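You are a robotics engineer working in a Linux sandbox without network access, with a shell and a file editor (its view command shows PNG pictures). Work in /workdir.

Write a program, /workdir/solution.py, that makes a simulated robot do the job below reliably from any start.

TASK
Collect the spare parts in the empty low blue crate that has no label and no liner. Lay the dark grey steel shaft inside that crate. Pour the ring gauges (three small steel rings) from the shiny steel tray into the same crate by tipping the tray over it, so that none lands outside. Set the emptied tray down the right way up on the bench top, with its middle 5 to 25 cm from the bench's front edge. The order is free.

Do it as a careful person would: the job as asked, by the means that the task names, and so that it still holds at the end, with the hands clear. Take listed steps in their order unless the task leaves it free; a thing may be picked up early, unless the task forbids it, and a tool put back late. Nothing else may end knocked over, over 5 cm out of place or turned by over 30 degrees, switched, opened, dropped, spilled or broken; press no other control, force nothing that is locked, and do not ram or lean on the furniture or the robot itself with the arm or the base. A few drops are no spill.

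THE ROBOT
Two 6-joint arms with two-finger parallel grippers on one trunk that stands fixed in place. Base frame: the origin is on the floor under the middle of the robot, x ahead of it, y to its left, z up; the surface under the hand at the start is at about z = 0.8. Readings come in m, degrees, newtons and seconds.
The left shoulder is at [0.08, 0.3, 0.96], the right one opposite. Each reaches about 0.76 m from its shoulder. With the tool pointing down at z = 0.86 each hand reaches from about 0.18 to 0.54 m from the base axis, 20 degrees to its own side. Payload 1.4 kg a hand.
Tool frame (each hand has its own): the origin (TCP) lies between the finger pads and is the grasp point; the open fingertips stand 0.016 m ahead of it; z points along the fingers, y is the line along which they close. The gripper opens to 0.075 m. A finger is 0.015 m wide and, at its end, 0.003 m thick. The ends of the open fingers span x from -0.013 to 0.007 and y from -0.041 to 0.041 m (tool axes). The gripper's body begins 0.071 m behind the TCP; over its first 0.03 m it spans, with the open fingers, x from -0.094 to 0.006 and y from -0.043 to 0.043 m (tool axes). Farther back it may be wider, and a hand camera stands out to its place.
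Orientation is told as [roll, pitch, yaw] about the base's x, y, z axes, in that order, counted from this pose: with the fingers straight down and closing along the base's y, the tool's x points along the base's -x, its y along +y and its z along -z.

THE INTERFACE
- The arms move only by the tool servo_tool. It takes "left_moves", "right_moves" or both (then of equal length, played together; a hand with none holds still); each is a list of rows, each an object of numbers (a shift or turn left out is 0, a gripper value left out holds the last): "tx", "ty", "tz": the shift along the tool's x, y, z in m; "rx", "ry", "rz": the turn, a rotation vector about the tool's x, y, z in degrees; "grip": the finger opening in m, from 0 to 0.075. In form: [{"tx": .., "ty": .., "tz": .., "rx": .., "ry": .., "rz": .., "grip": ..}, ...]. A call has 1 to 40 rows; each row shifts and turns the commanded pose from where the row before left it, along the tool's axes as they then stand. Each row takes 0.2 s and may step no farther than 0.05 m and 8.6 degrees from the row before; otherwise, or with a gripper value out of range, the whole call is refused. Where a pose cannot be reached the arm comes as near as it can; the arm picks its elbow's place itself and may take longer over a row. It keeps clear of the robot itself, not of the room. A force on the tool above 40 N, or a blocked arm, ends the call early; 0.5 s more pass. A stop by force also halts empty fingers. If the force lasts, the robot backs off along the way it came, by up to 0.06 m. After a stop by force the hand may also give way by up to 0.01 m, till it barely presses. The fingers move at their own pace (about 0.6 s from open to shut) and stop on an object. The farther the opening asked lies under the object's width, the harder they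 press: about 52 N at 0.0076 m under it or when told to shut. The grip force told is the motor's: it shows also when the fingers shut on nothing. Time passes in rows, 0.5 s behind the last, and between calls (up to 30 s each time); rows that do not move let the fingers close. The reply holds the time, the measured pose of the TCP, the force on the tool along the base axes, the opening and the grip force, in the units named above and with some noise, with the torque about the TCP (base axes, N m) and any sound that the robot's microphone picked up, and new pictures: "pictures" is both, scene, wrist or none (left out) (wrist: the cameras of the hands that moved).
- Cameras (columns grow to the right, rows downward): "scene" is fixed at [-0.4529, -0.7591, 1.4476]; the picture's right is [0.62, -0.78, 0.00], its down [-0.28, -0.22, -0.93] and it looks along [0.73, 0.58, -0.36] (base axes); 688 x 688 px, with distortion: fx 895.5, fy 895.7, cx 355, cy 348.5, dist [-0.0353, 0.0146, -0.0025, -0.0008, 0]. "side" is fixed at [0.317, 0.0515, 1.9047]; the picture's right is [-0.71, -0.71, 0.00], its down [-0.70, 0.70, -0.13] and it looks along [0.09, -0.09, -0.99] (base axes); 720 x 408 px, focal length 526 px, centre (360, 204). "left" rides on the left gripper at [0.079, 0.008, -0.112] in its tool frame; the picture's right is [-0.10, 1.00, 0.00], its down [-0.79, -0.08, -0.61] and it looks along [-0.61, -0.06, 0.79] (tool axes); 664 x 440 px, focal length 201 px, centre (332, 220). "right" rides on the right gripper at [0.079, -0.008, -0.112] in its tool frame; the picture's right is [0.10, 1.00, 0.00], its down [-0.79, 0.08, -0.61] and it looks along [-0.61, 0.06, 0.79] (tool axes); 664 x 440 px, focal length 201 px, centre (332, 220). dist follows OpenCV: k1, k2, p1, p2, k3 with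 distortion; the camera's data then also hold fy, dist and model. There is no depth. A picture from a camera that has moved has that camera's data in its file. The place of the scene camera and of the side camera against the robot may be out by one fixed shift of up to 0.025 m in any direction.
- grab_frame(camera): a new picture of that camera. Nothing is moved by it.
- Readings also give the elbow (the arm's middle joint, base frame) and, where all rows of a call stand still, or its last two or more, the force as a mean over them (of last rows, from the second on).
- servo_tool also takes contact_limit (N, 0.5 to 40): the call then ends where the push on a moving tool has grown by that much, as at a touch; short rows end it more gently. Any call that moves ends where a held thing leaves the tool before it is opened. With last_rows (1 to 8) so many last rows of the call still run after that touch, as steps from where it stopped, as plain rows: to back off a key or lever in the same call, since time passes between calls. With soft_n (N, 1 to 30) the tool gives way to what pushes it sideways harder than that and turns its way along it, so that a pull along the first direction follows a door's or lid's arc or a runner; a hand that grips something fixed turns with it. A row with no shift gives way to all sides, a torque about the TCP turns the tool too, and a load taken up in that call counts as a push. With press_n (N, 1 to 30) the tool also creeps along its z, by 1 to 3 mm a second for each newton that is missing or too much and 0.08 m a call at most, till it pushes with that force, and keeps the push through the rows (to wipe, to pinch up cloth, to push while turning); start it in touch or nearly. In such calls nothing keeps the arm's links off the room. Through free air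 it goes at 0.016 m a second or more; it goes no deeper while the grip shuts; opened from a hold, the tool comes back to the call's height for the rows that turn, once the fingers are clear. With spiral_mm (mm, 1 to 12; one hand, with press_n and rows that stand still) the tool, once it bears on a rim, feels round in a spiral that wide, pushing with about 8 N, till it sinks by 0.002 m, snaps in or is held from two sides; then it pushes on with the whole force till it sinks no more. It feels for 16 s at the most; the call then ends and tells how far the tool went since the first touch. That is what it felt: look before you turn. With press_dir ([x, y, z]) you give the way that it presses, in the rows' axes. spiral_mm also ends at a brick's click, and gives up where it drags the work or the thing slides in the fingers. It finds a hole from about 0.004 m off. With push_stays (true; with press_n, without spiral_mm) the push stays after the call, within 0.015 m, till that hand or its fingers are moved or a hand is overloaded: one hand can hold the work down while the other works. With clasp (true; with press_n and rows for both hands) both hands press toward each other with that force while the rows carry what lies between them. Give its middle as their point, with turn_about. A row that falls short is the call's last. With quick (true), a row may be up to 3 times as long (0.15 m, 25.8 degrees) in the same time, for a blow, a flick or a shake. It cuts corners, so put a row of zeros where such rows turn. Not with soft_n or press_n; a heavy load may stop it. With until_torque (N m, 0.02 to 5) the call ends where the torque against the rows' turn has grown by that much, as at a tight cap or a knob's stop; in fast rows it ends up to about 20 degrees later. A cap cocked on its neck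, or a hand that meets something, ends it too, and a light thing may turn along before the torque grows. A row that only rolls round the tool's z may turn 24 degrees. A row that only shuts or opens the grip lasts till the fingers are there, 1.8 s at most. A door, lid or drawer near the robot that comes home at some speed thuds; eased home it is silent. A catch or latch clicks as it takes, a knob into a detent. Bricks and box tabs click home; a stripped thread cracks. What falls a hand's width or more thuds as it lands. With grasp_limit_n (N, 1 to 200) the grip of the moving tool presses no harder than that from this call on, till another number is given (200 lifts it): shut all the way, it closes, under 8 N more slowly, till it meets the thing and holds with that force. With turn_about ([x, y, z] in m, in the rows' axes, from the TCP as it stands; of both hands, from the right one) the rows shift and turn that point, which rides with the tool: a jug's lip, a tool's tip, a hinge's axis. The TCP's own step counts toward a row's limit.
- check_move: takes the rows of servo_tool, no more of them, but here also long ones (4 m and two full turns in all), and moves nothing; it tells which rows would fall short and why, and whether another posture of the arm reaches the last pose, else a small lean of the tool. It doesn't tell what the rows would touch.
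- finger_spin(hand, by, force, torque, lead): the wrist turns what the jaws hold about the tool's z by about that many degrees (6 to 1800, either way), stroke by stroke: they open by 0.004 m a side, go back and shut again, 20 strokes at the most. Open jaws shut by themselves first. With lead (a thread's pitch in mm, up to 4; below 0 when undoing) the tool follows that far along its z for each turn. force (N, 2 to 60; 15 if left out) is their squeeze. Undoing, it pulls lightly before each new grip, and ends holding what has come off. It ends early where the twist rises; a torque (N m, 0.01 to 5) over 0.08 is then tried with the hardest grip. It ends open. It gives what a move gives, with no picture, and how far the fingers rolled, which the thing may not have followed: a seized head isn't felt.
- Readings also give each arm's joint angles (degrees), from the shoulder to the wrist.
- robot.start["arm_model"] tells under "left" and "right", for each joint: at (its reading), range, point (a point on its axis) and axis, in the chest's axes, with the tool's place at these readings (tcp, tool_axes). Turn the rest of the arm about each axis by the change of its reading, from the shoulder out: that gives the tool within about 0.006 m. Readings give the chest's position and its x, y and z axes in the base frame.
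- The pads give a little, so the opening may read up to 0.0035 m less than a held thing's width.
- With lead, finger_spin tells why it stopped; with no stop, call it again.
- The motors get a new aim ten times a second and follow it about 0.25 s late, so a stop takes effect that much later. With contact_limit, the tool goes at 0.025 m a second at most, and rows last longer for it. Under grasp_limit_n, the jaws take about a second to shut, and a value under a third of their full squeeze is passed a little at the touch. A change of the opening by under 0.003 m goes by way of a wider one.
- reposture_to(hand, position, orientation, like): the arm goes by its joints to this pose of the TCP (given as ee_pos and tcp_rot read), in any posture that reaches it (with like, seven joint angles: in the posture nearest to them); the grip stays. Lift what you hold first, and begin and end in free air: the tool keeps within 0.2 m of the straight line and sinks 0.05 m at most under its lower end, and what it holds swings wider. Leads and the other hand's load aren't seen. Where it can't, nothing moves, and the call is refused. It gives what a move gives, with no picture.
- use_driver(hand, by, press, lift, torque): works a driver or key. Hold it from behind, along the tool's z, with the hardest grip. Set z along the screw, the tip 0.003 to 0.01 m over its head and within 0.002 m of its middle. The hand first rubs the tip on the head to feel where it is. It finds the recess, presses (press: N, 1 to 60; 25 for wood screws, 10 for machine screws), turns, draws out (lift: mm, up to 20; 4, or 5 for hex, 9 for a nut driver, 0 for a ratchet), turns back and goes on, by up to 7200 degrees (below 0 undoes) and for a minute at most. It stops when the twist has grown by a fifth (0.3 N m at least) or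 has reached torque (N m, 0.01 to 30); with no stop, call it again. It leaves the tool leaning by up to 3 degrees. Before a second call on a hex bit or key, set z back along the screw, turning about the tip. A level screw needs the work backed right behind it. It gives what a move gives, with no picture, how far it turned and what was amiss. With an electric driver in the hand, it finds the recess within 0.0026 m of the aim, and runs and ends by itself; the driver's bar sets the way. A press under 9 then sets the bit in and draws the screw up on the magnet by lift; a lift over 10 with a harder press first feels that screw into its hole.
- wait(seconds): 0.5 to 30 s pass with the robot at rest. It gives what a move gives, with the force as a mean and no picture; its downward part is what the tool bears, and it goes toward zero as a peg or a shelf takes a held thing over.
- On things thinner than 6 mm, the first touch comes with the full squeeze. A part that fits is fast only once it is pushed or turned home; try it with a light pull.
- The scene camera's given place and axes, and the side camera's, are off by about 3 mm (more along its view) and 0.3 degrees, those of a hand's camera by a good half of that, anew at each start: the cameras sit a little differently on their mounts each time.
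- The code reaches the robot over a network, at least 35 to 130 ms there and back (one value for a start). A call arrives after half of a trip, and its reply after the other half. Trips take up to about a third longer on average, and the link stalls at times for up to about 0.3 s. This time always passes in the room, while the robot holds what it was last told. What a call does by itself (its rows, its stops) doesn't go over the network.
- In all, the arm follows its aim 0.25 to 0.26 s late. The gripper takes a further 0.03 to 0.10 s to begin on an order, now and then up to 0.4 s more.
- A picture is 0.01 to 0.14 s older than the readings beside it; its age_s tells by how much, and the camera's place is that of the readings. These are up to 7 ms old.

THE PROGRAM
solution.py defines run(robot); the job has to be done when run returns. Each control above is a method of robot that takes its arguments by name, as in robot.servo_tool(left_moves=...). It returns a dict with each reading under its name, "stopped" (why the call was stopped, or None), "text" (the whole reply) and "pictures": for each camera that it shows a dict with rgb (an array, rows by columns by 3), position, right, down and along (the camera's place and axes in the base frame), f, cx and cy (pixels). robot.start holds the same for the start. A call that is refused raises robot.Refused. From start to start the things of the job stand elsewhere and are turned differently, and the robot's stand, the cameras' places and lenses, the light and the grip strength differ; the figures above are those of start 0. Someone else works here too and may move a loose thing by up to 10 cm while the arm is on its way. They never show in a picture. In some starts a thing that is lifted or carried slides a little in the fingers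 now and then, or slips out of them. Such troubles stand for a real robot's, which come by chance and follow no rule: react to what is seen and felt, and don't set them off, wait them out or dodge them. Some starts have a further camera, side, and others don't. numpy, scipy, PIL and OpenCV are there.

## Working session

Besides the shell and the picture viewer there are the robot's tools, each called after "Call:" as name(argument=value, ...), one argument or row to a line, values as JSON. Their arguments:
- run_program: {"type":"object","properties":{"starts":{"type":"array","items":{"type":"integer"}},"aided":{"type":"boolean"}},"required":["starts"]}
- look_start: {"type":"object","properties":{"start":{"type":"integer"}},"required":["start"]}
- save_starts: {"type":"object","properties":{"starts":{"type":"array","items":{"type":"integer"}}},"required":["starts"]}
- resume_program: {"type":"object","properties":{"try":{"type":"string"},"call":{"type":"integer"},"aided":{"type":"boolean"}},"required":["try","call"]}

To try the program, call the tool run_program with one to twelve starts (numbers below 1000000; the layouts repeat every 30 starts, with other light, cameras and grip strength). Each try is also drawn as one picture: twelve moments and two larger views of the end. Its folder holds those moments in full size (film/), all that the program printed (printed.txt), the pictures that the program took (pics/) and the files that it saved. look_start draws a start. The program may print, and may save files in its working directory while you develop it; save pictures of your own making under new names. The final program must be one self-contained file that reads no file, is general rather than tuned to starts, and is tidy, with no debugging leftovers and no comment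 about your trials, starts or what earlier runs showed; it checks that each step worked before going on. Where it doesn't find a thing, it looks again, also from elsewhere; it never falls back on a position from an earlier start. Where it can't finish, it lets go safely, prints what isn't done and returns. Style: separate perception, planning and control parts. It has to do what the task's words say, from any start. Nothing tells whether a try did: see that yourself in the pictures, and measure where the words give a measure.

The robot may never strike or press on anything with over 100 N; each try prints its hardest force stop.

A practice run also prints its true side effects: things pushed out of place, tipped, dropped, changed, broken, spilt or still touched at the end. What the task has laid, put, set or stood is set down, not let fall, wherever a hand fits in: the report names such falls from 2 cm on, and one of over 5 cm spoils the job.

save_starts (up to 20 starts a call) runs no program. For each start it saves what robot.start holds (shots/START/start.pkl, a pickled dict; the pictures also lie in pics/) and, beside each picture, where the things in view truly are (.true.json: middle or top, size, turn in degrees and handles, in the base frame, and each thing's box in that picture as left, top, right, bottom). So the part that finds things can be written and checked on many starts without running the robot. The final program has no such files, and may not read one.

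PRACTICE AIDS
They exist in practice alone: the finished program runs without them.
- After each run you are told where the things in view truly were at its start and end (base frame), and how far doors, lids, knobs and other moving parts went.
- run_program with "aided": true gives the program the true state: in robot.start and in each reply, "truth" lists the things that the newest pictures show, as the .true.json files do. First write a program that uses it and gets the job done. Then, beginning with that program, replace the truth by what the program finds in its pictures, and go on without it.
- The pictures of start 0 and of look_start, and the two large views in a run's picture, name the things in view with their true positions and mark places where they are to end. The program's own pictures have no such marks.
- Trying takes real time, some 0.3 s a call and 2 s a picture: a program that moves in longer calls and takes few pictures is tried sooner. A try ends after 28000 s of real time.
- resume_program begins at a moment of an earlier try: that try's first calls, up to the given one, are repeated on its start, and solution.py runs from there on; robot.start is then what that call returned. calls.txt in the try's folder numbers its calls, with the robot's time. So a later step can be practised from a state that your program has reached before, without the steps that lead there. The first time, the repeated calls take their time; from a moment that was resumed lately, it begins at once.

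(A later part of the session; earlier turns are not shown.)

```bash
cd /workdir; sed -n 76,100p runs/023_start180/calls.txt | cut -c1-150; sed -n 71,124p runs/023_start180/trace.txt | cut -c1-170
```

```text
76 135.0 s servo_tool
77 135.8 s servo_tool
78 141.8 s wait
79 142.7 s reposture_to
80 143.8 s wait
81 144.6 s reposture_to
82 146.1 s servo_tool
83 147.4 s servo_tool
84 149.8 s servo_tool
85 150.7 s servo_tool
86 151.5 s servo_tool
87 158.5 s servo_tool
88 161.4 s servo_tool
89 162.2 s servo_tool
90 167.6 s wait
91 168.4 s reposture_to
92 169.5 s wait
93 170.3 s reposture_to
94 171.9 s servo_tool
95 173.2 s servo_tool
96 175.6 s servo_tool
97 176.4 s servo_tool
98 177.3 s servo_tool
99 183.8 s servo_tool
100 186.8 s servo_tool
# >> survey
t=84.0 l p=[0.318 0.211 1.05 ] z=[ 0.27 -0.   -0.96] lag=[-2  1  0] F=[-1.0, 3.0, -2.4] op=0.0 q=[20, -3, 92, 76, 96, 18]  
t=85.3 r p=[ 0.435 -0.33   0.935] z=[-0.07  0.01 -1.  ] lag=[ 0  0 -5] F=[-3.9, 0.9, -1.3] op=0.0 q=[-5, 39, 64, 81, 89, -4]  
t=87.7 r p=[ 0.322 -0.209  1.053] z=[ 0.29  0.01 -0.96] lag=[3 1 0] F=[4.4, -0.1, 2.9] op=0.0 q=[18, -2, 90, 76, 94, 18]  
t=88.5 l p=[0.318 0.21  1.05 ] z=[ 0.27 -0.   -0.96] lag=[-2  0  0] F=[-2.1, 1.3, -2.2] op=0.0 q=[20, -3, 92, 76, 96, 18]  
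t=89.6 r p=[ 0.322 -0.209  1.053] z=[ 0.29  0.01 -0.96] lag=[ 3  1 -1] F=[2.8, -0.9, 1.8] op=0.0 q=[18, -2, 90, 76, 94, 18]  
# scene crate [0.473 0.051 0.8  ]/-0.6 tray [ 0.466 -0.273  0.8  ]/0.9 shaft [0.413 0.059 0.819]/-91.0 rings 0 True bias [array([ 1.2,  0.5, -1. ]), array([0.9, 0.7, 0.9]
t=96.3 l p=[0.322 0.321 1.05 ] z=[ 0.27  0.01 -0.96] lag=[ 0 -1  0] F=[2.0, -1.9, 1.2] op=0.0 q=[-4, -6, 94, 75, 90, -5]  
# >> take_tray
# tray_grasp ([ 0.466 -0.273  0.8  ]/0.9,[ 0.437 -0.337  0.823]/-179.1)
t=98.8 r p=[ 0.393 -0.337  0.888] z=[-0.11 -0.02 -0.99] lag=[-1  1  3] F=[-8.2, 2.2, -1.1] op=0.04 q=[-5, 31, 87, 67, 91, -7]  
t=99.6 r p=[ 0.393 -0.337  0.888] z=[-0.11 -0.01 -0.99] lag=[-1  1  3] F=[-4.5, 2.7, -0.3] op=0.04 q=[-5, 31, 87, 67, 90, -7]  
# crate confirmed [0.8 0.3 0.3] [ 2.  2. -1.]
# tray [ 0.468 -0.273  0.8  ]/1.8
t=103.9 r p=[ 0.44  -0.339  0.843] z=[-0.11 -0.01 -0.99] lag=[-1 -1  3] F=[-6.7, 0.7, 0.5] op=0.04 q=[-5, 46, 74, 66, 90, -7]  
t=105.2 r p=[ 0.443 -0.338  0.826] z=[-0.1 -0.  -1. ] lag=[ 3 -2  6] F=[-0.5, 0.1, 1.1] op=0.04 q=[-5, 47, 75, 63, 90, -7]  
t=106.0 r p=[ 0.443 -0.338  0.825] z=[-0.09 -0.   -1.  ] lag=[ 6 -2  8] F=[5.9, -0.1, 5.1] op=0.04 q=[-5, 47, 76, 62, 90, -7]  
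t=106.8 r p=[ 0.443 -0.337  0.825] z=[-0.09 -0.   -1.  ] lag=[ 9 -3 10] F=[6.0, -0.4, 5.3] op=0.04 q=[-5, 47, 76, 62, 90, -7]  
t=107.6 r p=[ 0.442 -0.337  0.825] z=[-0.09 -0.   -1.  ] lag=[11 -3 12] F=[0.1, 0.7, 4.2] op=0.04 q=[-5, 47, 76, 62, 90, -7]  
t=109.2 r p=[ 0.441 -0.335  0.825] z=[-0.1   0.   -0.99] lag=[10 -1 12] F=[-0.9, 0.4, 4.4] op=0.0028 q=[-5, 47, 76, 63, 90, -7]  
t=110.9 r p=[ 0.431 -0.338  0.832] z=[-0.15 -0.02 -0.99] lag=[  1  -3 -11] F=[-6.1, 1.2, -5.7] op=0.0028 q=[-5, 47, 75, 66, 91, -7]  
# miss loaded 25
t=112.3 r p=[ 0.437 -0.338  0.869] z=[-0.06 -0.01 -1.  ] lag=[  1  -4 -18] F=[9.3, 0.6, -5.3] op=0.0028 q=[-5, 41, 76, 67, 90, -7]  
t=114.0 r p=[ 0.431 -0.338  0.92 ] z=[ 0.06 -0.   -1.  ] lag=[  0  -5 -16] F=[10.4, 0.1, -4.5] op=0.0028 q=[-6, 30, 79, 67, 89, -8]  
t=115.4 r p=[ 0.425 -0.333  0.962] z=[ 0.19  0.03 -0.98] lag=[ -2  -1 -11] F=[2.5, 1.1, -1.9] op=0.0005 q=[-6, 20, 84, 65, 86, -8]  
# SETBACK in take_tray the right hand has lost what it held
# >> recover
t=116.5 l p=[0.322 0.321 1.049] z=[ 0.27  0.01 -0.96] lag=[ 0  0 -1] F=[2.4, -0.3, 1.4] op=0.0 q=[-4, -6, 95, 75, 90, -5]  
# reposture
t=117.3 l p=[0.322 0.321 1.049] z=[ 0.27  0.01 -0.96] lag=[0 0 0] F=[-0.3, -0.4, 0.8] op=0.0 q=[-4, -6, 95, 75, 90, -4] stopped (right hand): the held thing left the tool
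# reposture
t=118.2 l p=[0.322 0.321 1.049] z=[ 0.27  0.01 -0.96] lag=[0 0 0] F=[0.4, -0.2, -0.3] op=0.0 q=[-4, -6, 95, 75, 90, -4]  
# >> recover
t=119.3 r p=[ 0.424 -0.333  0.966] z=[ 0.2   0.03 -0.98] lag=[-2  0 -7] F=[0.1, -0.6, -0.3] op=0.0 q=[-6, 20, 84, 65, 86, -8]  
# reposture
t=120.1 r p=[ 0.424 -0.333  0.966] z=[ 0.2   0.03 -0.98] lag=[0 0 0] F=[0.7, 0.3, -0.3] op=0.0 q=[-6, 20, 84, 65, 86, -8]  
# >> survey
t=121.6 l p=[0.318 0.212 1.048] z=[ 0.27 -0.   -0.96] lag=[-2  2 -2] F=[-3.8, 2.4, -3.3] op=0.0 q=[19, -4, 93, 75, 96, 18]  
t=124.1 r p=[ 0.321 -0.21   1.045] z=[ 0.26  0.   -0.97] lag=[ 1  0 -5] F=[0.2, -0.6, -2.0] op=0.0 q=[18, -1, 90, 76, 94, 17]  
t=124.9 l p=[0.318 0.212 1.049] z=[ 0.28 -0.   -0.96] lag=[-2  2 -1] F=[-2.1, 1.8, -3.1] op=0.0 q=[20, -4, 93, 75, 96, 18]  
t=125.8 r p=[ 0.321 -0.21   1.045] z=[ 0.26  0.   -0.97] lag=[ 1  0 -5] F=[0.6, 0.0, -2.5] op=0.0 q=[18, -1, 90, 76, 94, 17]  
# scene crate [0.473 0.051 0.8  ]/-0.7 tray [ 0.449 -0.319  0.8  ]/-3.7 shaft [0.413 0.06  0.819]/-91.3 rings 0 False bias [array([ 1.1,  0.5, -0.9]), array([1. , 0.6, 1.
t=132.6 l p=[0.323 0.319 1.052] z=[ 0.27  0.01 -0.96] lag=[ 1 -1  0] F=[1.8, -1.3, 2.1] op=0.0 q=[-4, -6, 94, 75, 91, -4]  
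# >> take_tray
# tray_grasp ([ 0.449 -0.319  0.8  ]/-3.7,[ 0.415 -0.38   0.825]/176.3)
t=135.0 r p=[ 0.376 -0.377  0.891] z=[-0.25 -0.   -0.97] lag=[-1  1  0] F=[-8.2, 2.6, -1.7] op=0.0401 q=[-12, 37, 79, 77, 92, -9]  
t=135.8 r p=[ 0.376 -0.377  0.891] z=[-0.25 -0.   -0.97] lag=[-1  1  0] F=[-5.0, 1.0, -0.6] op=0.0401 q=[-12, 37, 79, 77, 92, -9]  
# crate confirmed [0.9 0.1 0.4] [ 3.  2. -1.]
# tray None
# SETBACK in take_tray the tray has gone
# >> recover
t=141.8 l p=[0.322 0.319 1.051] z=[ 0.27  0.01 -0.96] lag=[0 0 0] F=[1.8, 0.0, 1.1] op=0.0 q=[-4, -6, 94, 75, 91, -4]  
# reposture
t=142.7 l p=[0.322 0.319 1.051] z=[ 0.27  0.01 -0.96] lag=[0 0 0] F=[0.0, 0.2, 0.4] op=0.0 q=[-3, -6, 94, 75, 91, -4]  
```

Call:
resume_program(
  try="023_start170",
  call=120,
)

```text
start 170: the program ran to its end; ended at 657 s after 165 calls; force stops 1, the hardest at 121 N; side effects: ring spare on the floor; ring spare on the floor; ring spare on the floor; wash tray was dropped, not set down; picture: runs/025_start170/film.png
truly, at the start (base frame, m): dark steel shaft middle [0.464, 0.248, 0.805], turned -18.0 degrees; empty low crate top [0.525, -0.05, 0.814], turned 0.0 degrees; steel wash tray middle [0.52, -0.37, 0.822], turned 0.0 degrees; empty low crate middle [0.525, -0.05, 0.837], turned 0.0 degrees; 12 mm GO ring gauge middle [0.428, -0.37, 0.809], turned -90.0 degrees; 6 mm GO ring gauge middle [0.52, -0.37, 0.809], turned -90.0 degrees; 5 mm GO ring gauge middle [0.474, -0.37, 0.809], turned -90.0 degrees; front of the inspection bench top [0.515, -0.6, 0.8], turned -90.0 degrees; 8 mm GO ring gauge middle [0.685, -0.335, 0.805], turned -103.0 degrees; 10 mm GO ring gauge middle [0.685, -0.255, 0.805], turned -78.0 degrees; left bench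 drawer middle [0.543, 0.13, 0.652], slid to 0.0 (shut 0.0, open 0.34); magnifying glass middle [0.53, 0.18, 0.628], turned -80.0 degrees; steel shaft middle [0.736, 0.25, 0.819], turned -90.0 degrees; steel shaft middle [0.746, 0.248, 0.819], turned -90.0 degrees; steel shaft middle [0.756, 0.251, 0.819], turned -90.0 degrees; steel shaft middle [0.766, 0.251, 0.819], turned -90.0 degrees
truly, at the end (base frame, m): dark steel shaft middle [0.465, 0.003, 0.819], turned 80.0 degrees; empty low crate top [0.525, -0.05, 0.814], turned 0.0 degrees; steel wash tray middle [0.322, -0.186, 0.046], turned -166.0 degrees; empty low crate middle [0.525, -0.05, 0.837], turned 0.0 degrees; 12 mm GO ring gauge middle [0.311, -0.305, 0.005], turned 68.0 degrees; 6 mm GO ring gauge middle [0.498, -0.315, 0.005], turned 51.0 degrees; 5 mm GO ring gauge middle [1.147, 0.08, 0.005], turned 92.0 degrees; front of the inspection bench top [0.515, -0.6, 0.8], turned -90.0 degrees; 10 mm GO ring gauge middle [0.685, -0.255, 0.805], turned -78.0 degrees
truly, parts that move: left bench drawer slides from 0 (shut) to 340 (open) mm: 0 at the start, 0 to 0 on the way, 0 at the end; dial plunger slides from 0 (shut) to 8 (open) mm: -0 at the start, -0 to -0 on the way, -0 at the end; dial arm turns from 0 (shut) to 100 (open) degrees: -0 at the start, -0 to -0 on the way, -0 at the end; lid of the gauge case turns from 0 (shut) to 105 (open) degrees: -0 at the start, -0 to -0 on the way, -0 at the end; sliding jaw of the caliper slides from 0 (shut) to 130 (open) mm: 20 at the start, 20 to 20 on the way, 20 at the end
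Setback: the empty blue crate is not found.
Setback: the tray is not found.
Setback: the tray has gone.
Setback: the tray has gone.
Setback: the tray is not found.
Setback: the tray has gone.
Setback: the tray is out of reach.
Setback: the tray is out of reach.
Setback: the tray is out of reach.
Setback: the tray is out of reach.
Setback: the tray is out of reach.
Setback: the tray is out of reach.
Setback: the tray is out of reach.
Not done: the rings are not all poured from the tray; the tray is not set down by the bench's front edge.
```

```bash
cd /workdir; cut -c1-230 runs/025_start170/trace.txt | head -130; ls runs/025_start170/pics | head -60
```

```text
# >> survey
t=198.2 l p=[0.319 0.212 1.049] z=[ 0.28  0.01 -0.96] lag=[-1  2 -1] F=[-5.6, 2.1, -5.5] op=0.0 q=[19, -3, 91, 77, 96, 18]  stops so far: 1, the hardest at 121 N
t=199.1 r p=[ 0.484 -0.436  0.945] z=[ 0.15 -0.02 -0.99] lag=[ 2 -1  5] F=[2.3, -1.2, -4.8] op=0.0027 q=[-17, 44, 51, 77, 89, -14]  stops so far: 1, the hardest at 121 N
t=201.8 r p=[ 0.318 -0.214  1.054] z=[ 0.25 -0.01 -0.97] lag=[-1 -4  7] F=[3.0, 0.9, -3.1] op=0.0027 q=[19, -1, 88, 80, 95, 18]  stops so far: 1, the hardest at 121 N
t=202.5 l p=[0.319 0.212 1.049] z=[ 0.28  0.01 -0.96] lag=[-1  2 -1] F=[-2.9, 2.0, -3.1] op=0.0 q=[19, -3, 91, 77, 96, 18]  stops so far: 1, the hardest at 121 N
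t=203.4 r p=[ 0.318 -0.214  1.054] z=[ 0.25 -0.01 -0.97] lag=[-1 -4  7] F=[4.2, 1.7, -2.0] op=0.0027 q=[19, -1, 88, 80, 95, 18]  stops so far: 1, the hardest at 121 N
# scene crate None tray None shaft None rings 0 False bias []
t=211.4 l p=[0.43  0.155 1.003] z=[ 0.15 -0.   -0.99] lag=[-1  3  3] F=[-7.5, 3.9, -4.0] op=0.0 q=[20, 32, 57, 83, 93, 20]  stops so far: 1, the hardest at 121 N
t=213.3 r p=[ 0.433 -0.152  1.   ] z=[ 0.16 -0.02 -0.99] lag=[ 2 -4  6] F=[-7.7, -3.4, -9.6] op=0.0027 q=[21, 33, 57, 82, 94, 21]  stops so far: 1, the hardest at 121 N
t=214.0 l p=[0.43  0.155 1.003] z=[ 0.15 -0.   -0.99] lag=[-1  3  3] F=[-5.3, 1.5, -2.3] op=0.0 q=[20, 32, 57, 83, 93, 20]  stops so far: 1, the hardest at 121 N
t=214.8 r p=[ 0.433 -0.153  1.   ] z=[ 0.16 -0.02 -0.99] lag=[ 1 -4  6] F=[-4.6, -2.9, -7.4] op=0.0027 q=[21, 33, 57, 82, 94, 21]  stops so far: 1, the hardest at 121 N
# scene crate None tray None shaft None rings 0 False bias []
t=223.8 r p=[ 0.315 -0.386  1.049] z=[ 0.27  0.07 -0.96] lag=[  4 -10   6] F=[4.9, -0.8, -1.9] op=0.0027 q=[-19, -3, 91, 78, 81, -30]  stops so far: 1, the hardest at 121 N
t=226.5 l p=[0.318 0.379 1.05 ] z=[ 0.25 -0.06 -0.96] lag=[4 0 0] F=[-0.4, -0.9, -2.3] op=0.0 q=[-18, -2, 90, 80, 82, -28]  stops so far: 1, the hardest at 121 N
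t=227.2 l p=[0.318 0.379 1.05 ] z=[ 0.25 -0.06 -0.96] lag=[4 0 0] F=[2.6, -0.1, 1.0] op=0.0 q=[-18, -2, 90, 80, 82, -28]  stops so far: 1, the hardest at 121 N
t=228.1 r p=[ 0.315 -0.386  1.049] z=[ 0.27  0.07 -0.96] lag=[  4 -10   6] F=[3.3, -1.4, -2.0] op=0.0027 q=[-19, -3, 91, 78, 81, -30]  stops so far: 1, the hardest at 121 N
# scene crate None tray None shaft None rings 0 False bias []
# SETBACK in survey the empty blue crate is not found
# >> recover
t=235.2 l p=[0.317 0.379 1.05 ] z=[ 0.25 -0.06 -0.97] lag=[3 0 0] F=[2.1, 0.2, 2.2] op=0.0 q=[-18, -2, 90, 80, 82, -28]  stops so far: 1, the hardest at 121 N
# reposture
t=236.0 l p=[0.317 0.379 1.05 ] z=[ 0.25 -0.06 -0.97] lag=[0 0 0] F=[0.0, -1.3, 0.0] op=0.0 q=[-17, -2, 90, 80, 82, -28]  stops so far: 1, the hardest at 121 N
# >> recover
t=237.1 r p=[ 0.315 -0.386  1.049] z=[ 0.27  0.07 -0.96] lag=[  4 -10   6] F=[3.1, -0.9, -2.6] op=0.0027 q=[-19, -3, 91, 78, 81, -30]  stops so far: 1, the hardest at 121 N
# reposture
t=237.9 r p=[ 0.317 -0.39   1.046] z=[ 0.27  0.05 -0.96] lag=[ 3 -5 -2] F=[-0.8, -0.1, -2.4] op=0.0027 q=[-19, -3, 91, 77, 82, -31]  stops so far: 1, the hardest at 121 N
t=239.2 r p=[ 0.316 -0.389  1.047] z=[ 0.27  0.06 -0.96] lag=[ 2 -3 -2] F=[-0.1, 0.5, -0.9] op=0.0354 q=[-19, -3, 91, 78, 82, -31]  heard: thud, thud, thud, thud | stops so far: 1, the hardest at 121 N
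# >> survey
t=241.1 l p=[0.316 0.213 1.05 ] z=[ 0.27 -0.01 -0.96] lag=[-4  3  0] F=[-3.8, 3.0, -3.7] op=0.0 q=[19, -3, 90, 78, 95, 18]  stops so far: 1, the hardest at 121 N
t=242.9 r p=[ 0.318 -0.208  1.051] z=[ 0.27  0.01 -0.96] lag=[-3  2  1] F=[-3.2, -1.9, -1.9] op=0.0 q=[20, -2, 90, 77, 95, 19]  stops so far: 1, the hardest at 121 N
t=243.7 l p=[0.316 0.213 1.05 ] z=[ 0.27 -0.01 -0.96] lag=[-4  3  0] F=[-2.5, 0.4, -3.1] op=0.0 q=[19, -3, 90, 77, 94, 18]  stops so far: 1, the hardest at 121 N
t=244.5 r p=[ 0.317 -0.208  1.051] z=[ 0.27  0.01 -0.96] lag=[-3  2  1] F=[-3.7, -1.5, -2.4] op=0.0 q=[20, -2, 90, 77, 95, 19]  stops so far: 1, the hardest at 121 N
# scene crate [ 0.521 -0.05   0.8  ]/-0.5 tray None shaft [ 0.465 -0.004  0.819]/80.1 rings 0 False bias [array([1.3, 4.6, 0.1]), array([ 1. ,  5.2, -0.3])]
t=259.0 r p=[ 0.444 -0.154  0.997] z=[ 0.15 -0.   -0.99] lag=[ 2 -2 -1] F=[-7.3, -2.2, -5.1] op=0.0 q=[20, 29, 63, 74, 92, 20]  stops so far: 1, the hardest at 121 N
t=261.0 l p=[0.443 0.148 1.001] z=[ 0.16  0.   -0.99] lag=[0 2 3] F=[-7.3, 4.9, -3.7] op=0.0 q=[22, 30, 61, 76, 95, 21]  stops so far: 1, the hardest at 121 N
t=261.8 l p=[0.443 0.148 1.001] z=[ 0.16  0.   -0.99] lag=[0 2 3] F=[-5.1, 2.2, -3.4] op=0.0 q=[22, 30, 61, 76, 95, 21]  stops so far: 1, the hardest at 121 N
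t=262.6 r p=[ 0.444 -0.154  0.997] z=[ 0.15 -0.01 -0.99] lag=[ 1 -2 -1] F=[-5.4, -1.8, -2.4] op=0.0 q=[20, 29, 63, 74, 92, 20]  stops so far: 1, the hardest at 121 N
# scene crate [ 0.523 -0.053  0.8  ]/-0.2 tray None shaft [ 0.465 -0.004  0.819]/80.1 rings 0 False bias [array([1.2, 4.5, 0. ]), array([ 2.4,  5.1, -0.8])]
t=279.9 l p=[0.311 0.38  1.049] z=[ 0.26 -0.06 -0.96] lag=[0 1 0] F=[3.7, 0.1, 2.9] op=0.0 q=[-17, -8, 95, 74, 84, -27]  stops so far: 1, the hardest at 121 N
t=282.9 r p=[ 0.312 -0.378  1.052] z=[ 0.26  0.06 -0.96] lag=[ 2  0 -1] F=[1.0, 0.8, 0.2] op=0.0 q=[-19, -8, 96, 74, 80, -28]  stops so far: 1, the hardest at 121 N
t=283.7 l p=[0.311 0.381 1.049] z=[ 0.26 -0.06 -0.96] lag=[0 1 0] F=[2.3, 0.8, 2.3] op=0.0 q=[-17, -8, 95, 74, 84, -27]  stops so far: 1, the hardest at 121 N
t=284.5 r p=[ 0.312 -0.378  1.052] z=[ 0.26  0.06 -0.96] lag=[ 2  0 -1] F=[2.5, -0.6, 2.0] op=0.0 q=[-19, -8, 96, 74, 80, -28]  stops so far: 1, the hardest at 121 N
# scene crate [ 0.518 -0.046  0.8  ]/-0.1 tray None shaft [ 0.465 -0.004  0.819]/80.1 rings 0 False bias [array([ 1.3,  4.5, -0.3]), array([1. , 5.8, 0. ])]
# >> recover
t=298.1 l p=[0.313 0.375 1.05 ] z=[ 0.26 -0.06 -0.96] lag=[ 0  1 -1] F=[1.6, 0.4, 2.1] op=0.0 q=[-17, -8, 95, 74, 84, -27]  stops so far: 1, the hardest at 121 N
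# reposture
t=298.9 l p=[0.313 0.375 1.05 ] z=[ 0.26 -0.06 -0.96] lag=[0 0 0] F=[-1.0, 0.4, -0.8] op=0.0 q=[-17, -8, 95, 74, 84, -27]  stops so far: 1, the hardest at 121 N
# >> recover
t=300.0 r p=[ 0.313 -0.372  1.051] z=[ 0.25  0.09 -0.96] lag=[ 2  1 -1] F=[1.1, -0.7, 0.7] op=0.0 q=[-19, -8, 96, 74, 80, -28]  stops so far: 1, the hardest at 121 N
# reposture
t=300.8 r p=[ 0.313 -0.372  1.05 ] z=[ 0.25  0.09 -0.96] lag=[0 0 0] F=[-0.5, 0.0, -0.9] op=0.0 q=[-19, -8, 96, 74, 80, -28]  stops so far: 1, the hardest at 121 N
# >> survey
t=302.8 r p=[ 0.314 -0.212  1.049] z=[ 0.26  0.   -0.97] lag=[-6 -2 -1] F=[-2.5, -1.7, -2.2] op=0.0 q=[18, -8, 96, 72, 93, 17]  stops so far: 1, the hardest at 121 N
t=304.8 l p=[0.318 0.211 1.051] z=[ 0.27 -0.   -0.96] lag=[-2  1  1] F=[-2.4, 1.9, -3.6] op=0.0 q=[19, -6, 94, 73, 96, 18]  stops so far: 1, the hardest at 121 N
t=305.6 l p=[0.318 0.211 1.051] z=[ 0.27 -0.   -0.96] lag=[-2  1  1] F=[-1.5, 1.5, -3.0] op=0.0 q=[19, -6, 94, 73, 96, 18]  stops so far: 1, the hardest at 121 N
t=306.4 r p=[ 0.314 -0.212  1.05 ] z=[ 0.26  0.   -0.97] lag=[-6 -2  0] F=[-1.9, -1.0, -1.7] op=0.0 q=[18, -8, 96, 72, 93, 17]  stops so far: 1, the hardest at 121 N
# scene crate [ 0.521 -0.05   0.8  ]/-0.5 tray None shaft [ 0.466 -0.004  0.819]/79.8 rings 0 False bias [array([1.2, 4.7, 0.3]), array([ 1.1,  5.5, -0.1])]
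t=324.5 l p=[0.442 0.15  1.002] z=[ 0.16  0.01 -0.99] lag=[0 2 3] F=[-6.4, 3.2, -2.9] op=0.0 q=[22, 29, 62, 75, 95, 21]  stops so far: 1, the hardest at 121 N
t=326.4 r p=[ 0.445 -0.149  0.998] z=[ 0.16 -0.01 -0.99] lag=[-1 -1  0] F=[-7.7, -3.3, -4.5] op=0.0 q=[21, 29, 64, 73, 93, 21]  stops so far: 1, the hardest at 121 N
t=327.2 l p=[0.442 0.15  1.002] z=[ 0.16  0.01 -0.99] lag=[0 2 3] F=[-4.5, 2.8, -2.8] op=0.0 q=[22, 29, 62, 75, 95, 21]  stops so far: 1, the hardest at 121 N
t=328.0 r p=[ 0.445 -0.149  0.998] z=[ 0.17 -0.01 -0.99] lag=[-1 -1  0] F=[-4.9, -2.9, -2.6] op=0.0 q=[21, 29, 64, 73, 93, 21]  stops so far: 1, the hardest at 121 N
# scene crate [ 0.522 -0.054  0.8  ]/-0.3 tray [0.459 0.601 0.8  ]/89.0 shaft [ 0.466 -0.004  0.819]/79.8 rings 0 True bias [array([1.1, 4.5, 0.2]), array([ 2.5,  5.3, -0.8])]
t=342.1 r p=[ 0.323 -0.324  1.053] z=[ 0.27  0.   -0.96] lag=[ 1 -2  0] F=[3.0, -1.0, 2.0] op=0.0 q=[-7, -9, 96, 72, 86, -5]  stops so far: 1, the hardest at 121 N
# >> take_tray
# tray_grasp ([0.459 0.601 0.8  ]/89.0,[0.395 0.573 0.825]/-91.0)
t=345.8 l p=[0.393 0.532 0.883] z=[-0.01 -0.28 -0.96] lag=[-3  1  0] F=[-6.7, -7.4, -1.3] op=0.04 q=[-43, 46, 65, 76, 80, 45]  stops so far: 1, the hardest at 121 N
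t=346.6 l p=[0.393 0.532 0.883] z=[-0.01 -0.28 -0.96] lag=[-2  1  0] F=[-4.6, -4.4, -0.4] op=0.04 q=[-43, 46, 65, 76, 80, 45]  stops so far: 1, the hardest at 121 N
# crate NOT confirmed [1.1 4.5 0.2] [1. 3. 0.]
# tray None
# SETBACK in take_tray the tray has gone
# >> recover
t=353.0 l p=[0.394 0.533 0.883] z=[-0.01 -0.28 -0.96] lag=[-2  1  0] F=[-4.5, -3.7, -0.2] op=0.04 q=[-43, 46, 64, 76, 80, 45]  stops so far: 1, the hardest at 121 N
# reposture
t=353.8 l p=[0.394 0.533 0.883] z=[-0.   -0.27 -0.96] lag=[0 0 0] F=[0.4, 0.4, -0.5] op=0.04 q=[-43, 46, 64, 76, 80, 45]  stops so far: 1, the hardest at 121 N
# >> recover
t=354.9 r p=[ 0.322 -0.324  1.053] z=[ 0.27  0.   -0.96] lag=[ 1 -2  0] F=[2.3, 0.0, 1.3] op=0.0 q=[-7, -9, 97, 72, 86, -5]  stops so far: 1, the hardest at 121 N
# reposture
t=355.7 r p=[ 0.322 -0.325  1.053] z=[ 0.27  0.   -0.96] lag=[0 0 0] F=[-0.5, 0.5, -1.1] op=0.0 q=[-7, -9, 97, 72, 86, -5]  stops so far: 1, the hardest at 121 N
# >> survey
t=357.2 r p=[ 0.318 -0.21   1.05 ] z=[ 0.27  0.   -0.96] lag=[-2  0  0] F=[-3.7, -2.1, -4.3] op=0.0 q=[18, -7, 96, 71, 92, 18]  stops so far: 1, the hardest at 121 N
t=358.7 l p=[0.378 0.519 0.933] z=[-0.02 -0.29 -0.96] lag=[ 1 -2 -7] F=[2.6, 1.1, 0.0] op=0.04 q=[-43, 41, 63, 84, 80, 45]  stops so far: 1, the hardest at 121 N
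t=362.4 l p=[0.315 0.212 1.051] z=[ 0.27 -0.   -0.96] lag=[-5  0 -5] F=[1.8, 0.5, -0.1] op=0.0 q=[20, -7, 95, 73, 96, 20]  stops so far: 1, the hardest at 121 N
t=363.1 l p=[0.314 0.212 1.051] z=[ 0.27 -0.   -0.96] lag=[-5 -1 -5] F=[0.5, -0.2, -1.5] op=0.0 q=[21, -7, 95, 73, 96, 20]  stops so far: 1, the hardest at 121 N
t=364.0 r p=[ 0.318 -0.21   1.05 ] z=[ 0.27  0.   -0.96] lag=[-2  0  0] F=[-2.2, -0.9, -3.4] op=0.0 q=[18, -7, 96, 71, 92, 18]  stops so far: 1, the hardest at 121 N
# scene crate [ 0.521 -0.05   0.8  ]/-0.5 tray None shaft [ 0.466 -0.004  0.819]/80.0 rings 0 False bias [array([1.2, 4.9, 0.3]), array([ 1.1,  5.4, -0.1])]
t=380.9 r p=[ 0.443 -0.152  1.001] z=[ 0.16  0.   -0.99] lag=[ 0 -2  2] F=[-8.5, -3.3, -5.0] op=0.0 q=[20, 28, 64, 74, 92, 20]  stops so far: 1, the hardest at 121 N
t=382.9 l p=[0.442 0.153 1.005] z=[ 0.17 -0.   -0.98] lag=[-3  2  1] F=[-7.7, 3.5, -3.9] op=0.0 q=[21, 28, 63, 74, 95, 20]  stops so far: 1, the hardest at 121 N
t=383.6 l p=[0.442 0.153 1.005] z=[ 0.17 -0.   -0.98] lag=[-3  2  1] F=[-5.4, 2.5, -2.5] op=0.0 q=[21, 28, 63, 74, 95, 20]  stops so far: 1, the hardest at 121 N
t=384.5 r p=[ 0.443 -0.152  1.001] z=[ 0.16  0.   -0.99] lag=[ 1 -2  2] F=[-4.8, -2.6, -2.4] op=0.0 q=[20, 28, 64, 74, 92, 20]  stops so far: 1, the hardest at 121 N
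# scene crate [ 0.522 -0.053  0.8  ]/-0.3 tray [0.46  0.605 0.8  ]/88.1 shaft [ 0.466 -0.004  0.819]/80.0 rings 0 True bias [array([1.1, 4.6, 0.1]), array([ 2.3,  5.2, -0.7])]
t=399.3 r p=[ 0.325 -0.32   1.05 ] z=[ 0.27 -0.   -0.96] lag=[4 1 0] F=[2.2, 0.6, 1.0] op=0.0 q=[-5, -9, 97, 71, 86, -4]  stops so far: 1, the hardest at 121 N
# >> take_tray
# tray_grasp ([0.46  0.605 0.8  ]/88.1,[0.395 0.577 0.825]/-91.9)
t=403.2 l p=[0.396 0.54  0.887] z=[-0.01 -0.28 -0.96] lag=[-1  0  4] F=[2.4, 1.3, 0.1] op=0.0402 q=[-44, 48, 60, 78, 80, 44]  stops so far: 1, the hardest at 121 N
t=404.0 l p=[0.396 0.54  0.887] z=[-0.01 -0.28 -0.96] lag=[-1  0  4] F=[-2.2, -2.1, -0.8] op=0.0402 q=[-44, 48, 60, 78, 80, 44]  stops so far: 1, the hardest at 121 N
# crate NOT confirmed [1.1 4.6 0.1] [1. 3. 0.]
# tray None
# SETBACK in take_tray the tray has gone
# >> recover
t=411.0 l p=[0.396 0.54  0.887] z=[-0.01 -0.28 -0.96] lag=[-1  0  4] F=[-1.5, -3.4, 0.4] op=0.0402 q=[-44, 49, 60, 78, 80, 44]  stops so far: 1, the hardest at 121 N
# reposture
t=411.8 l p=[0.396 0.539 0.888] z=[-0.01 -0.28 -0.96] lag=[0 0 0] F=[0.8, 0.2, 0.0] op=0.0402 q=[-43, 48, 60, 79, 80, 44]  stops so far: 1, the hardest at 121 N
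# >> recover
t=412.9 r p=[ 0.325 -0.32   1.05 ] z=[ 0.27 -0.   -0.96] lag=[ 4  1 -1] F=[2.3, 0.6, 1.6] op=0.0 q=[-5, -9, 97, 71, 86, -4]  stops so far: 1, the hardest at 121 N
# reposture
t=413.7 r p=[ 0.325 -0.32   1.05 ] z=[ 0.27 -0.   -0.96] lag=[0 0 0] F=[0.2, 1.2, -0.4] op=0.0 q=[-5, -9, 97, 71, 87, -4]  stops so far: 1, the hardest at 121 N
# >> survey
t=415.2 r p=[ 0.319 -0.21   1.051] z=[ 0.27  0.01 -0.96] lag=[-1  0  1] F=[0.8, -0.7, -0.4] op=0.0 q=[18, -7, 95, 71, 92, 18]  stops so far: 1, the hardest at 121 N
t=416.6 l p=[0.375 0.521 0.935] z=[-0.01 -0.28 -0.96] lag=[ 4 -1 -5] F=[6.0, 5.6, 0.2] op=0.0402 q=[-44, 40, 64, 84, 80, 44]  stops so far: 1, the hardest at 121 N
t=420.0 l p=[0.315 0.213 1.05 ] z=[ 0.26  0.   -0.97] lag=[-2 -1 -2] F=[1.0, 1.1, -2.6] op=0.0001 q=[20, -6, 94, 74, 96, 20]  stops so far: 1, the hardest at 121 N
t=420.8 l p=[0.315 0.213 1.05 ] z=[ 0.26  0.   -0.97] lag=[-2 -1 -2] F=[0.9, 0.1, -2.1] op=0.0001 q=[20, -6, 94, 74, 96, 20]  stops so far: 1, the hardest at 121 N
t=421.6 r p=[ 0.319 -0.21   1.051] z=[ 0.27  0.   -0.96] lag=[-1  0  1] F=[0.4, -0.2, -0.4] op=0.0 q=[18, -7, 95, 71, 92, 18]  stops so far: 1, the hardest at 121 N
# scene crate [ 0.52 -0.05  0.8 ]/-0.5 tray None shaft [ 0.465 -0.004  0.819]/80.0 rings 0 False bias [array([1.3, 4.9, 0.3]), array([ 1.2,  5.6, -0.1])]
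t=439.8 r p=[ 0.439 -0.154  1.002] z=[ 0.16 -0.   -0.99] lag=[-2 -4  3] F=[-7.7, -3.3, -5.0] op=0.0 q=[20, 27, 65, 73, 92, 20]  stops so far: 1, the hardest at 121 N
t=441.8 l p=[0.444 0.152 1.006] z=[ 0.17 -0.   -0.99] lag=[1 1 2] F=[-8.8, 4.3, -4.7] op=0.0001 q=[21, 29, 61, 76, 95, 20]  stops so far: 1, the hardest at 121 N
t=442.6 l p=[0.444 0.152 1.006] z=[ 0.17 -0.   -0.99] lag=[2 1 3] F=[-5.8, 2.9, -3.1] op=0.0001 q=[21, 29, 61, 76, 95, 20]  stops so far: 1, the hardest at 121 N
t=443.4 r p=[ 0.439 -0.154  1.002] z=[ 0.16 -0.   -0.99] lag=[-2 -4  3] F=[-5.0, -2.9, -2.4] op=0.0 q=[20, 27, 65, 73, 92, 20]  stops so far: 1, the hardest at 121 N
# scene crate [ 0.523 -0.053  0.8  ]/-0.2 tray None shaft [ 0.465 -0.004  0.819]/80.0 rings 0 False bias [array([1.1, 4.6, 0.1]), array([ 2.4,  5.1, -0.8])]
t=458.2 l p=[0.311 0.38  1.048] z=[ 0.27 -0.06 -0.96] lag=[1 2 0] F=[3.3, -1.2, 2.5] op=0.0001 q=[-17, -8, 96, 74, 83, -28]  stops so far: 1, the hardest at 121 N
t=461.2 r p=[ 0.318 -0.379  1.05 ] z=[ 0.25  0.06 -0.97] lag=[ 4  0 -2] F=[5.6, 0.1, 4.1] op=0.0 q=[-18, -6, 95, 74, 80, -27]  stops so far: 1, the hardest at 121 N
t=462.0 l p=[0.311 0.38  1.047] z=[ 0.27 -0.06 -0.96] lag=[1 2 0] F=[2.1, -1.1, 2.3] op=0.0001 q=[-17, -8, 96, 74, 83, -28]  stops so far: 1, the hardest at 121 N
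t=462.8 r p=[ 0.318 -0.379  1.049] z=[ 0.25  0.06 -0.97] lag=[ 4  0 -2] F=[2.9, -0.3, 1.4] op=0.0 q=[-18, -6, 95, 74, 80, -27]  stops so far: 1, the hardest at 121 N
# scene crate [ 0.518 -0.046  0.8  ]/-0.3 tray None shaft [ 0.465 -0.004  0.819]/80.0 rings 0 False bias [array([ 1.2,  4.5, -0.3]), array([1. , 5.8, 0.1])]
# >> recover
t=478.9 l p=[0.312 0.374 1.049] z=[ 0.27 -0.06 -0.96] lag=[ 0  2 -1] F=[1.5, -0.3, 1.2] op=0.0001 q=[-17, -8, 96, 74, 83, -28]  stops so far: 1, the hardest at 121 N
# reposture
t=479.7 l p=[0.312 0.374 1.049] z=[ 0.27 -0.06 -0.96] lag=[0 0 0] F=[0.4, -0.8, -0.6] op=0.0001 q=[-17, -8, 96, 74, 83, -28]  stops so far: 1, the hardest at 121 N
# >> recover
t=480.8 r p=[ 0.32  -0.373  1.048] z=[ 0.24  0.09 -0.97] lag=[ 4  0 -3] F=[2.3, -1.4, 0.4] op=0.0 q=[-18, -6, 95, 74, 80, -27]  stops so far: 1, the hardest at 121 N
# reposture
154_left.json
154_left.png
155_right.json
155_right.png
159_left.json
159_left.png
160_right.json
160_right.png
164_left.json
164_left.png
165_right.json
165_right.png
174_left.json
174_left.png
175_right.json
175_right.png
179_left.json
179_left.png
180_right.json
180_right.png
184_left.json
184_left.png
185_right.json
185_right.png
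193_left.json
193_left.png
194_right.json
194_right.png
198_left.json
198_left.png
199_right.json
199_right.png
203_left.json
203_left.png
212_left.json
212_left.png
213_right.json
213_right.png
217_left.json
217_left.png
218_right.json
218_right.png
222_left.json
222_left.png
230_left.json
230_left.png
231_right.json
231_right.png
235_left.json
235_left.png
236_right.json
236_right.png
239_left.json
239_left.png
240_right.json
240_right.png
248_left.json
248_left.png
249_right.json
249_right.png
```

View /workdir/runs/025_start170/film.png

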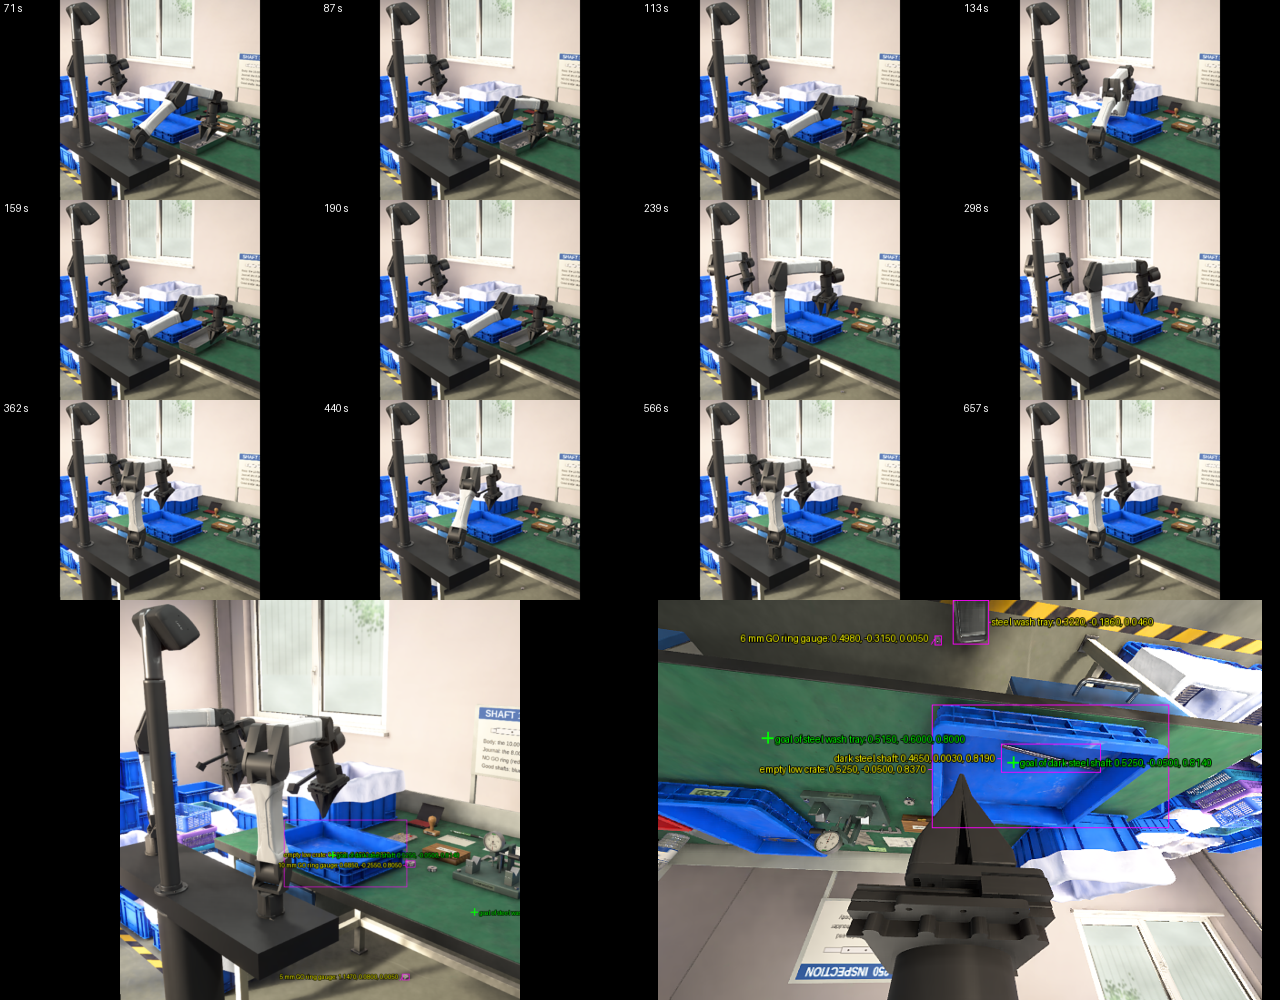

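```bash
cd /workdir; ls runs/025_start170/; head -130 runs/025_start170/calls.txt | tr '\n' ';' | cut -c1-3500; echo; head -125 runs/023_start170/calls.txt | tr '\n' ';' | cut -c1-3500; echo; cat dev/t_reach.py; cut -c1-260 runs/024_start170/trace.txt | head -40
```

```text
calls.txt
film
film.png
log.pkl
pics
printed.txt
solution.py
trace.txt
1 1.2 s servo_tool;2 3.0 s servo_tool;3 4.2 s servo_tool;4 6.2 s servo_tool;5 7.0 s servo_tool;6 7.8 s servo_tool;7 16.6 s servo_tool;8 19.1 s servo_tool;9 19.8 s servo_tool;10 24.8 s servo_tool;11 25.6 s servo_tool;12 27.0 s servo_tool;13 27.9 s servo_tool;14 29.3 s servo_tool;15 30.4 s servo_tool;16 32.0 s servo_tool;17 34.0 s servo_tool;18 35.2 s servo_tool;19 36.4 s servo_tool;20 37.6 s servo_tool;21 38.8 s servo_tool;22 40.0 s servo_tool;23 41.2 s servo_tool;24 42.0 s servo_tool;25 45.4 s servo_tool;26 46.1 s servo_tool;27 46.9 s servo_tool;28 48.3 s servo_tool;29 49.3 s servo_tool;30 51.1 s servo_tool;31 53.3 s servo_tool;32 54.8 s servo_tool;33 58.8 s servo_tool;34 60.3 s servo_tool;35 61.1 s servo_tool;36 61.9 s servo_tool;37 68.2 s servo_tool;38 71.5 s servo_tool;39 71.4 s servo_tool;40 75.7 s servo_tool;41 77.0 s servo_tool;42 77.8 s servo_tool;43 79.2 s servo_tool;44 81.3 s servo_tool;45 82.9 s wait;46 83.7 s reposture_to;47 84.7 s wait;48 85.6 s reposture_to;49 86.8 s servo_tool;50 87.7 s servo_tool;51 89.5 s servo_tool;52 90.6 s wait;53 91.4 s reposture_to;54 92.2 s servo_tool;55 94.3 s servo_tool;56 97.1 s servo_tool;57 97.8 s servo_tool;58 98.7 s servo_tool;59 105.2 s servo_tool;60 108.5 s servo_tool;61 109.3 s servo_tool;62 113.5 s servo_tool;63 114.6 s servo_tool;64 116.0 s servo_tool;65 117.8 s servo_tool;66 119.2 s servo_tool;67 120.8 s servo_tool;68 122.2 s servo_tool;69 122.9 s servo_tool;70 125.1 s servo_tool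;71 126.3 s servo_tool;72 127.5 s servo_tool;73 128.8 s servo_tool;74 130.0 s servo_tool;75 131.2 s servo_tool;76 132.3 s servo_tool;77 133.7 s servo_tool;78 134.4 s servo_tool;79 135.3 s servo_tool;80 137.7 s servo_tool;81 139.3 s servo_tool;82 140.4 s wait;83 141.2 s reposture_to;84 142.3 s wait;85 143.0 s reposture_to;86 144.2 s servo_tool;87 145.6 s servo_tool;88 146.8 s servo_tool;89 148.0 s servo_tool;90 149.2 s servo_tool;91 150.4 s servo_tool;92 151.5 s servo_tool;93 152.7 s servo_tool;94 153.8 s servo_tool;95 155.0 s servo_tool;96 156.2 s servo_tool;97 157.6 s servo_tool;98 158.6 s servo_tool;99 160.6 s servo_tool;100 161.5 s servo_tool;101 162.9 s servo_tool;102 163.8 s servo_tool;103 165.8 s servo_tool;104 168.6 s servo_tool;105 169.3 s servo_tool;106 170.1 s servo_tool;107 176.1 s servo_tool;108 179.3 s servo_tool;109 180.1 s servo_tool;110 185.6 s servo_tool;111 186.8 s servo_tool;112 188.3 s servo_tool;113 190.1 s servo_tool;114 191.2 s servo_tool;115 192.9 s servo_tool;116 194.0 s wait;117 194.8 s reposture_to;118 195.6 s reposture_to;119 196.7 s wait;120 197.4 s reposture_to;121 198.2 s servo_tool;122 199.1 s servo_tool;123 201.8 s servo_tool;124 202.5 s servo_tool;125 203.4 s servo_tool;126 211.4 s servo_tool;127 213.3 s servo_tool;128 214.0 s servo_tool;129 214.8 s servo_tool;130 223.8 s servo_tool;

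1 1.2 s servo_tool;2 3.0 s servo_tool;3 4.2 s servo_tool;4 6.2 s servo_tool;5 7.0 s servo_tool;6 7.8 s servo_tool;7 16.6 s servo_tool;8 19.1 s servo_tool;9 19.8 s servo_tool;10 24.8 s servo_tool;11 25.6 s servo_tool;12 27.0 s servo_tool;13 27.9 s servo_tool;14 29.3 s servo_tool;15 30.4 s servo_tool;16 32.0 s servo_tool;17 34.0 s servo_tool;18 35.2 s servo_tool;19 36.4 s servo_tool;20 37.6 s servo_tool;21 38.8 s servo_tool;22 40.0 s servo_tool;23 41.2 s servo_tool;24 42.0 s servo_tool;25 45.4 s servo_tool;26 46.1 s servo_tool;27 46.9 s servo_tool;28 48.3 s servo_tool;29 49.3 s servo_tool;30 51.1 s servo_tool;31 53.3 s servo_tool;32 54.8 s servo_tool;33 58.8 s servo_tool;34 60.3 s servo_tool;35 61.1 s servo_tool;36 61.9 s servo_tool;37 68.2 s servo_tool;38 71.5 s servo_tool;39 72.3 s servo_tool;40 76.5 s servo_tool;41 78.0 s servo_tool;42 79.0 s servo_tool;43 80.4 s servo_tool;44 82.1 s servo_tool;45 83.2 s wait;46 84.0 s reposture_to;47 85.1 s wait;48 85.9 s reposture_to;49 87.2 s servo_tool;50 88.2 s servo_tool;51 90.4 s servo_tool;52 91.5 s wait;53 92.3 s reposture_to;54 93.1 s servo_tool;55 95.2 s servo_tool;56 98.0 s servo_tool;57 98.8 s servo_tool;58 99.6 s servo_tool;59 106.1 s servo_tool;60 109.5 s servo_tool;61 110.3 s servo_tool;62 114.4 s servo_tool;63 115.6 s servo_tool;64 117.2 s servo_tool;65 119.0 s servo_tool;66 120.4 s servo_tool;67 122.0 s servo_tool;68 123.5 s servo_tool;69 124.3 s servo_tool;70 126.5 s servo_tool;71 127.7 s servo_tool;72 128.8 s servo_tool;73 130.1 s servo_tool;74 131.3 s servo_tool;75 132.6 s servo_tool;76 133.8 s servo_tool;77 135.1 s servo_tool;78 135.9 s servo_tool;79 136.8 s servo_tool;80 139.2 s servo_tool;81 141.1 s servo_tool;82 142.2 s wait;83 143.0 s reposture_to;84 144.1 s wait;85 144.9 s reposture_to;86 146.1 s servo_tool;87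 147.7 s servo_tool;88 148.9 s servo_tool;89 150.0 s servo_tool;90 151.2 s servo_tool;91 152.4 s servo_tool;92 153.7 s servo_tool;93 154.9 s servo_tool;94 156.1 s servo_tool;95 157.2 s servo_tool;96 158.4 s servo_tool;97 159.6 s servo_tool;98 160.6 s servo_tool;99 162.6 s servo_tool;100 163.6 s servo_tool;101 165.0 s servo_tool;102 165.8 s servo_tool;103 167.8 s servo_tool;104 170.6 s servo_tool;105 171.4 s servo_tool;106 172.2 s servo_tool;107 178.2 s servo_tool;108 181.5 s servo_tool;109 182.3 s servo_tool;110 187.8 s servo_tool;111 189.0 s servo_tool;112 190.4 s servo_tool;113 192.1 s servo_tool;114 193.4 s servo_tool;115 195.0 s servo_tool;116 196.1 s wait;117 196.9 s reposture_to;118 197.6 s reposture_to;119 198.7 s wait;120 199.5 s reposture_to;121 200.5 s servo_tool;122 203.4 s servo_tool;123 204.2 s servo_tool;124 205.0 s servo_tool;125 211.0 s servo_tool;


def run(robot):
    h=Hand(robot,'right'); h.robot=robot
    def show(tag):
        r=h.reply; print(tag,'aim',h._joints(h.aim).round(1),'q',np.delete(r['right_joint angles'],2),'F',r['right_ft_force'],'T',r['right_wrist_torque'],r['stopped'],[l for l in r['text'].split('\n') if not l.startswith(('left_','right_','chest','time_s'))])
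    h.steady(); show('sync'); home=h.aim
    for q in ([62,44,78],[63,42,80],[64,39,82],[66,36,84],[66.6,34.6,85.3],[67,32,86],[68,30,78],[68,28,72]):
        goal=arm_pose('right',[-15.8,*q,92.1,-12.8])
        for g in (goal,home):
            h.give=np.zeros(6); rows=h._rows([g],0.015,8)
            if g is goal: print(robot.check_move(right_moves=rows)['text'][:200])
            h.reply=robot.servo_tool(right_moves=rows); show('out' if g is goal else '  back')cut: runs/024_start170/trace.txt: No such file or directory
```

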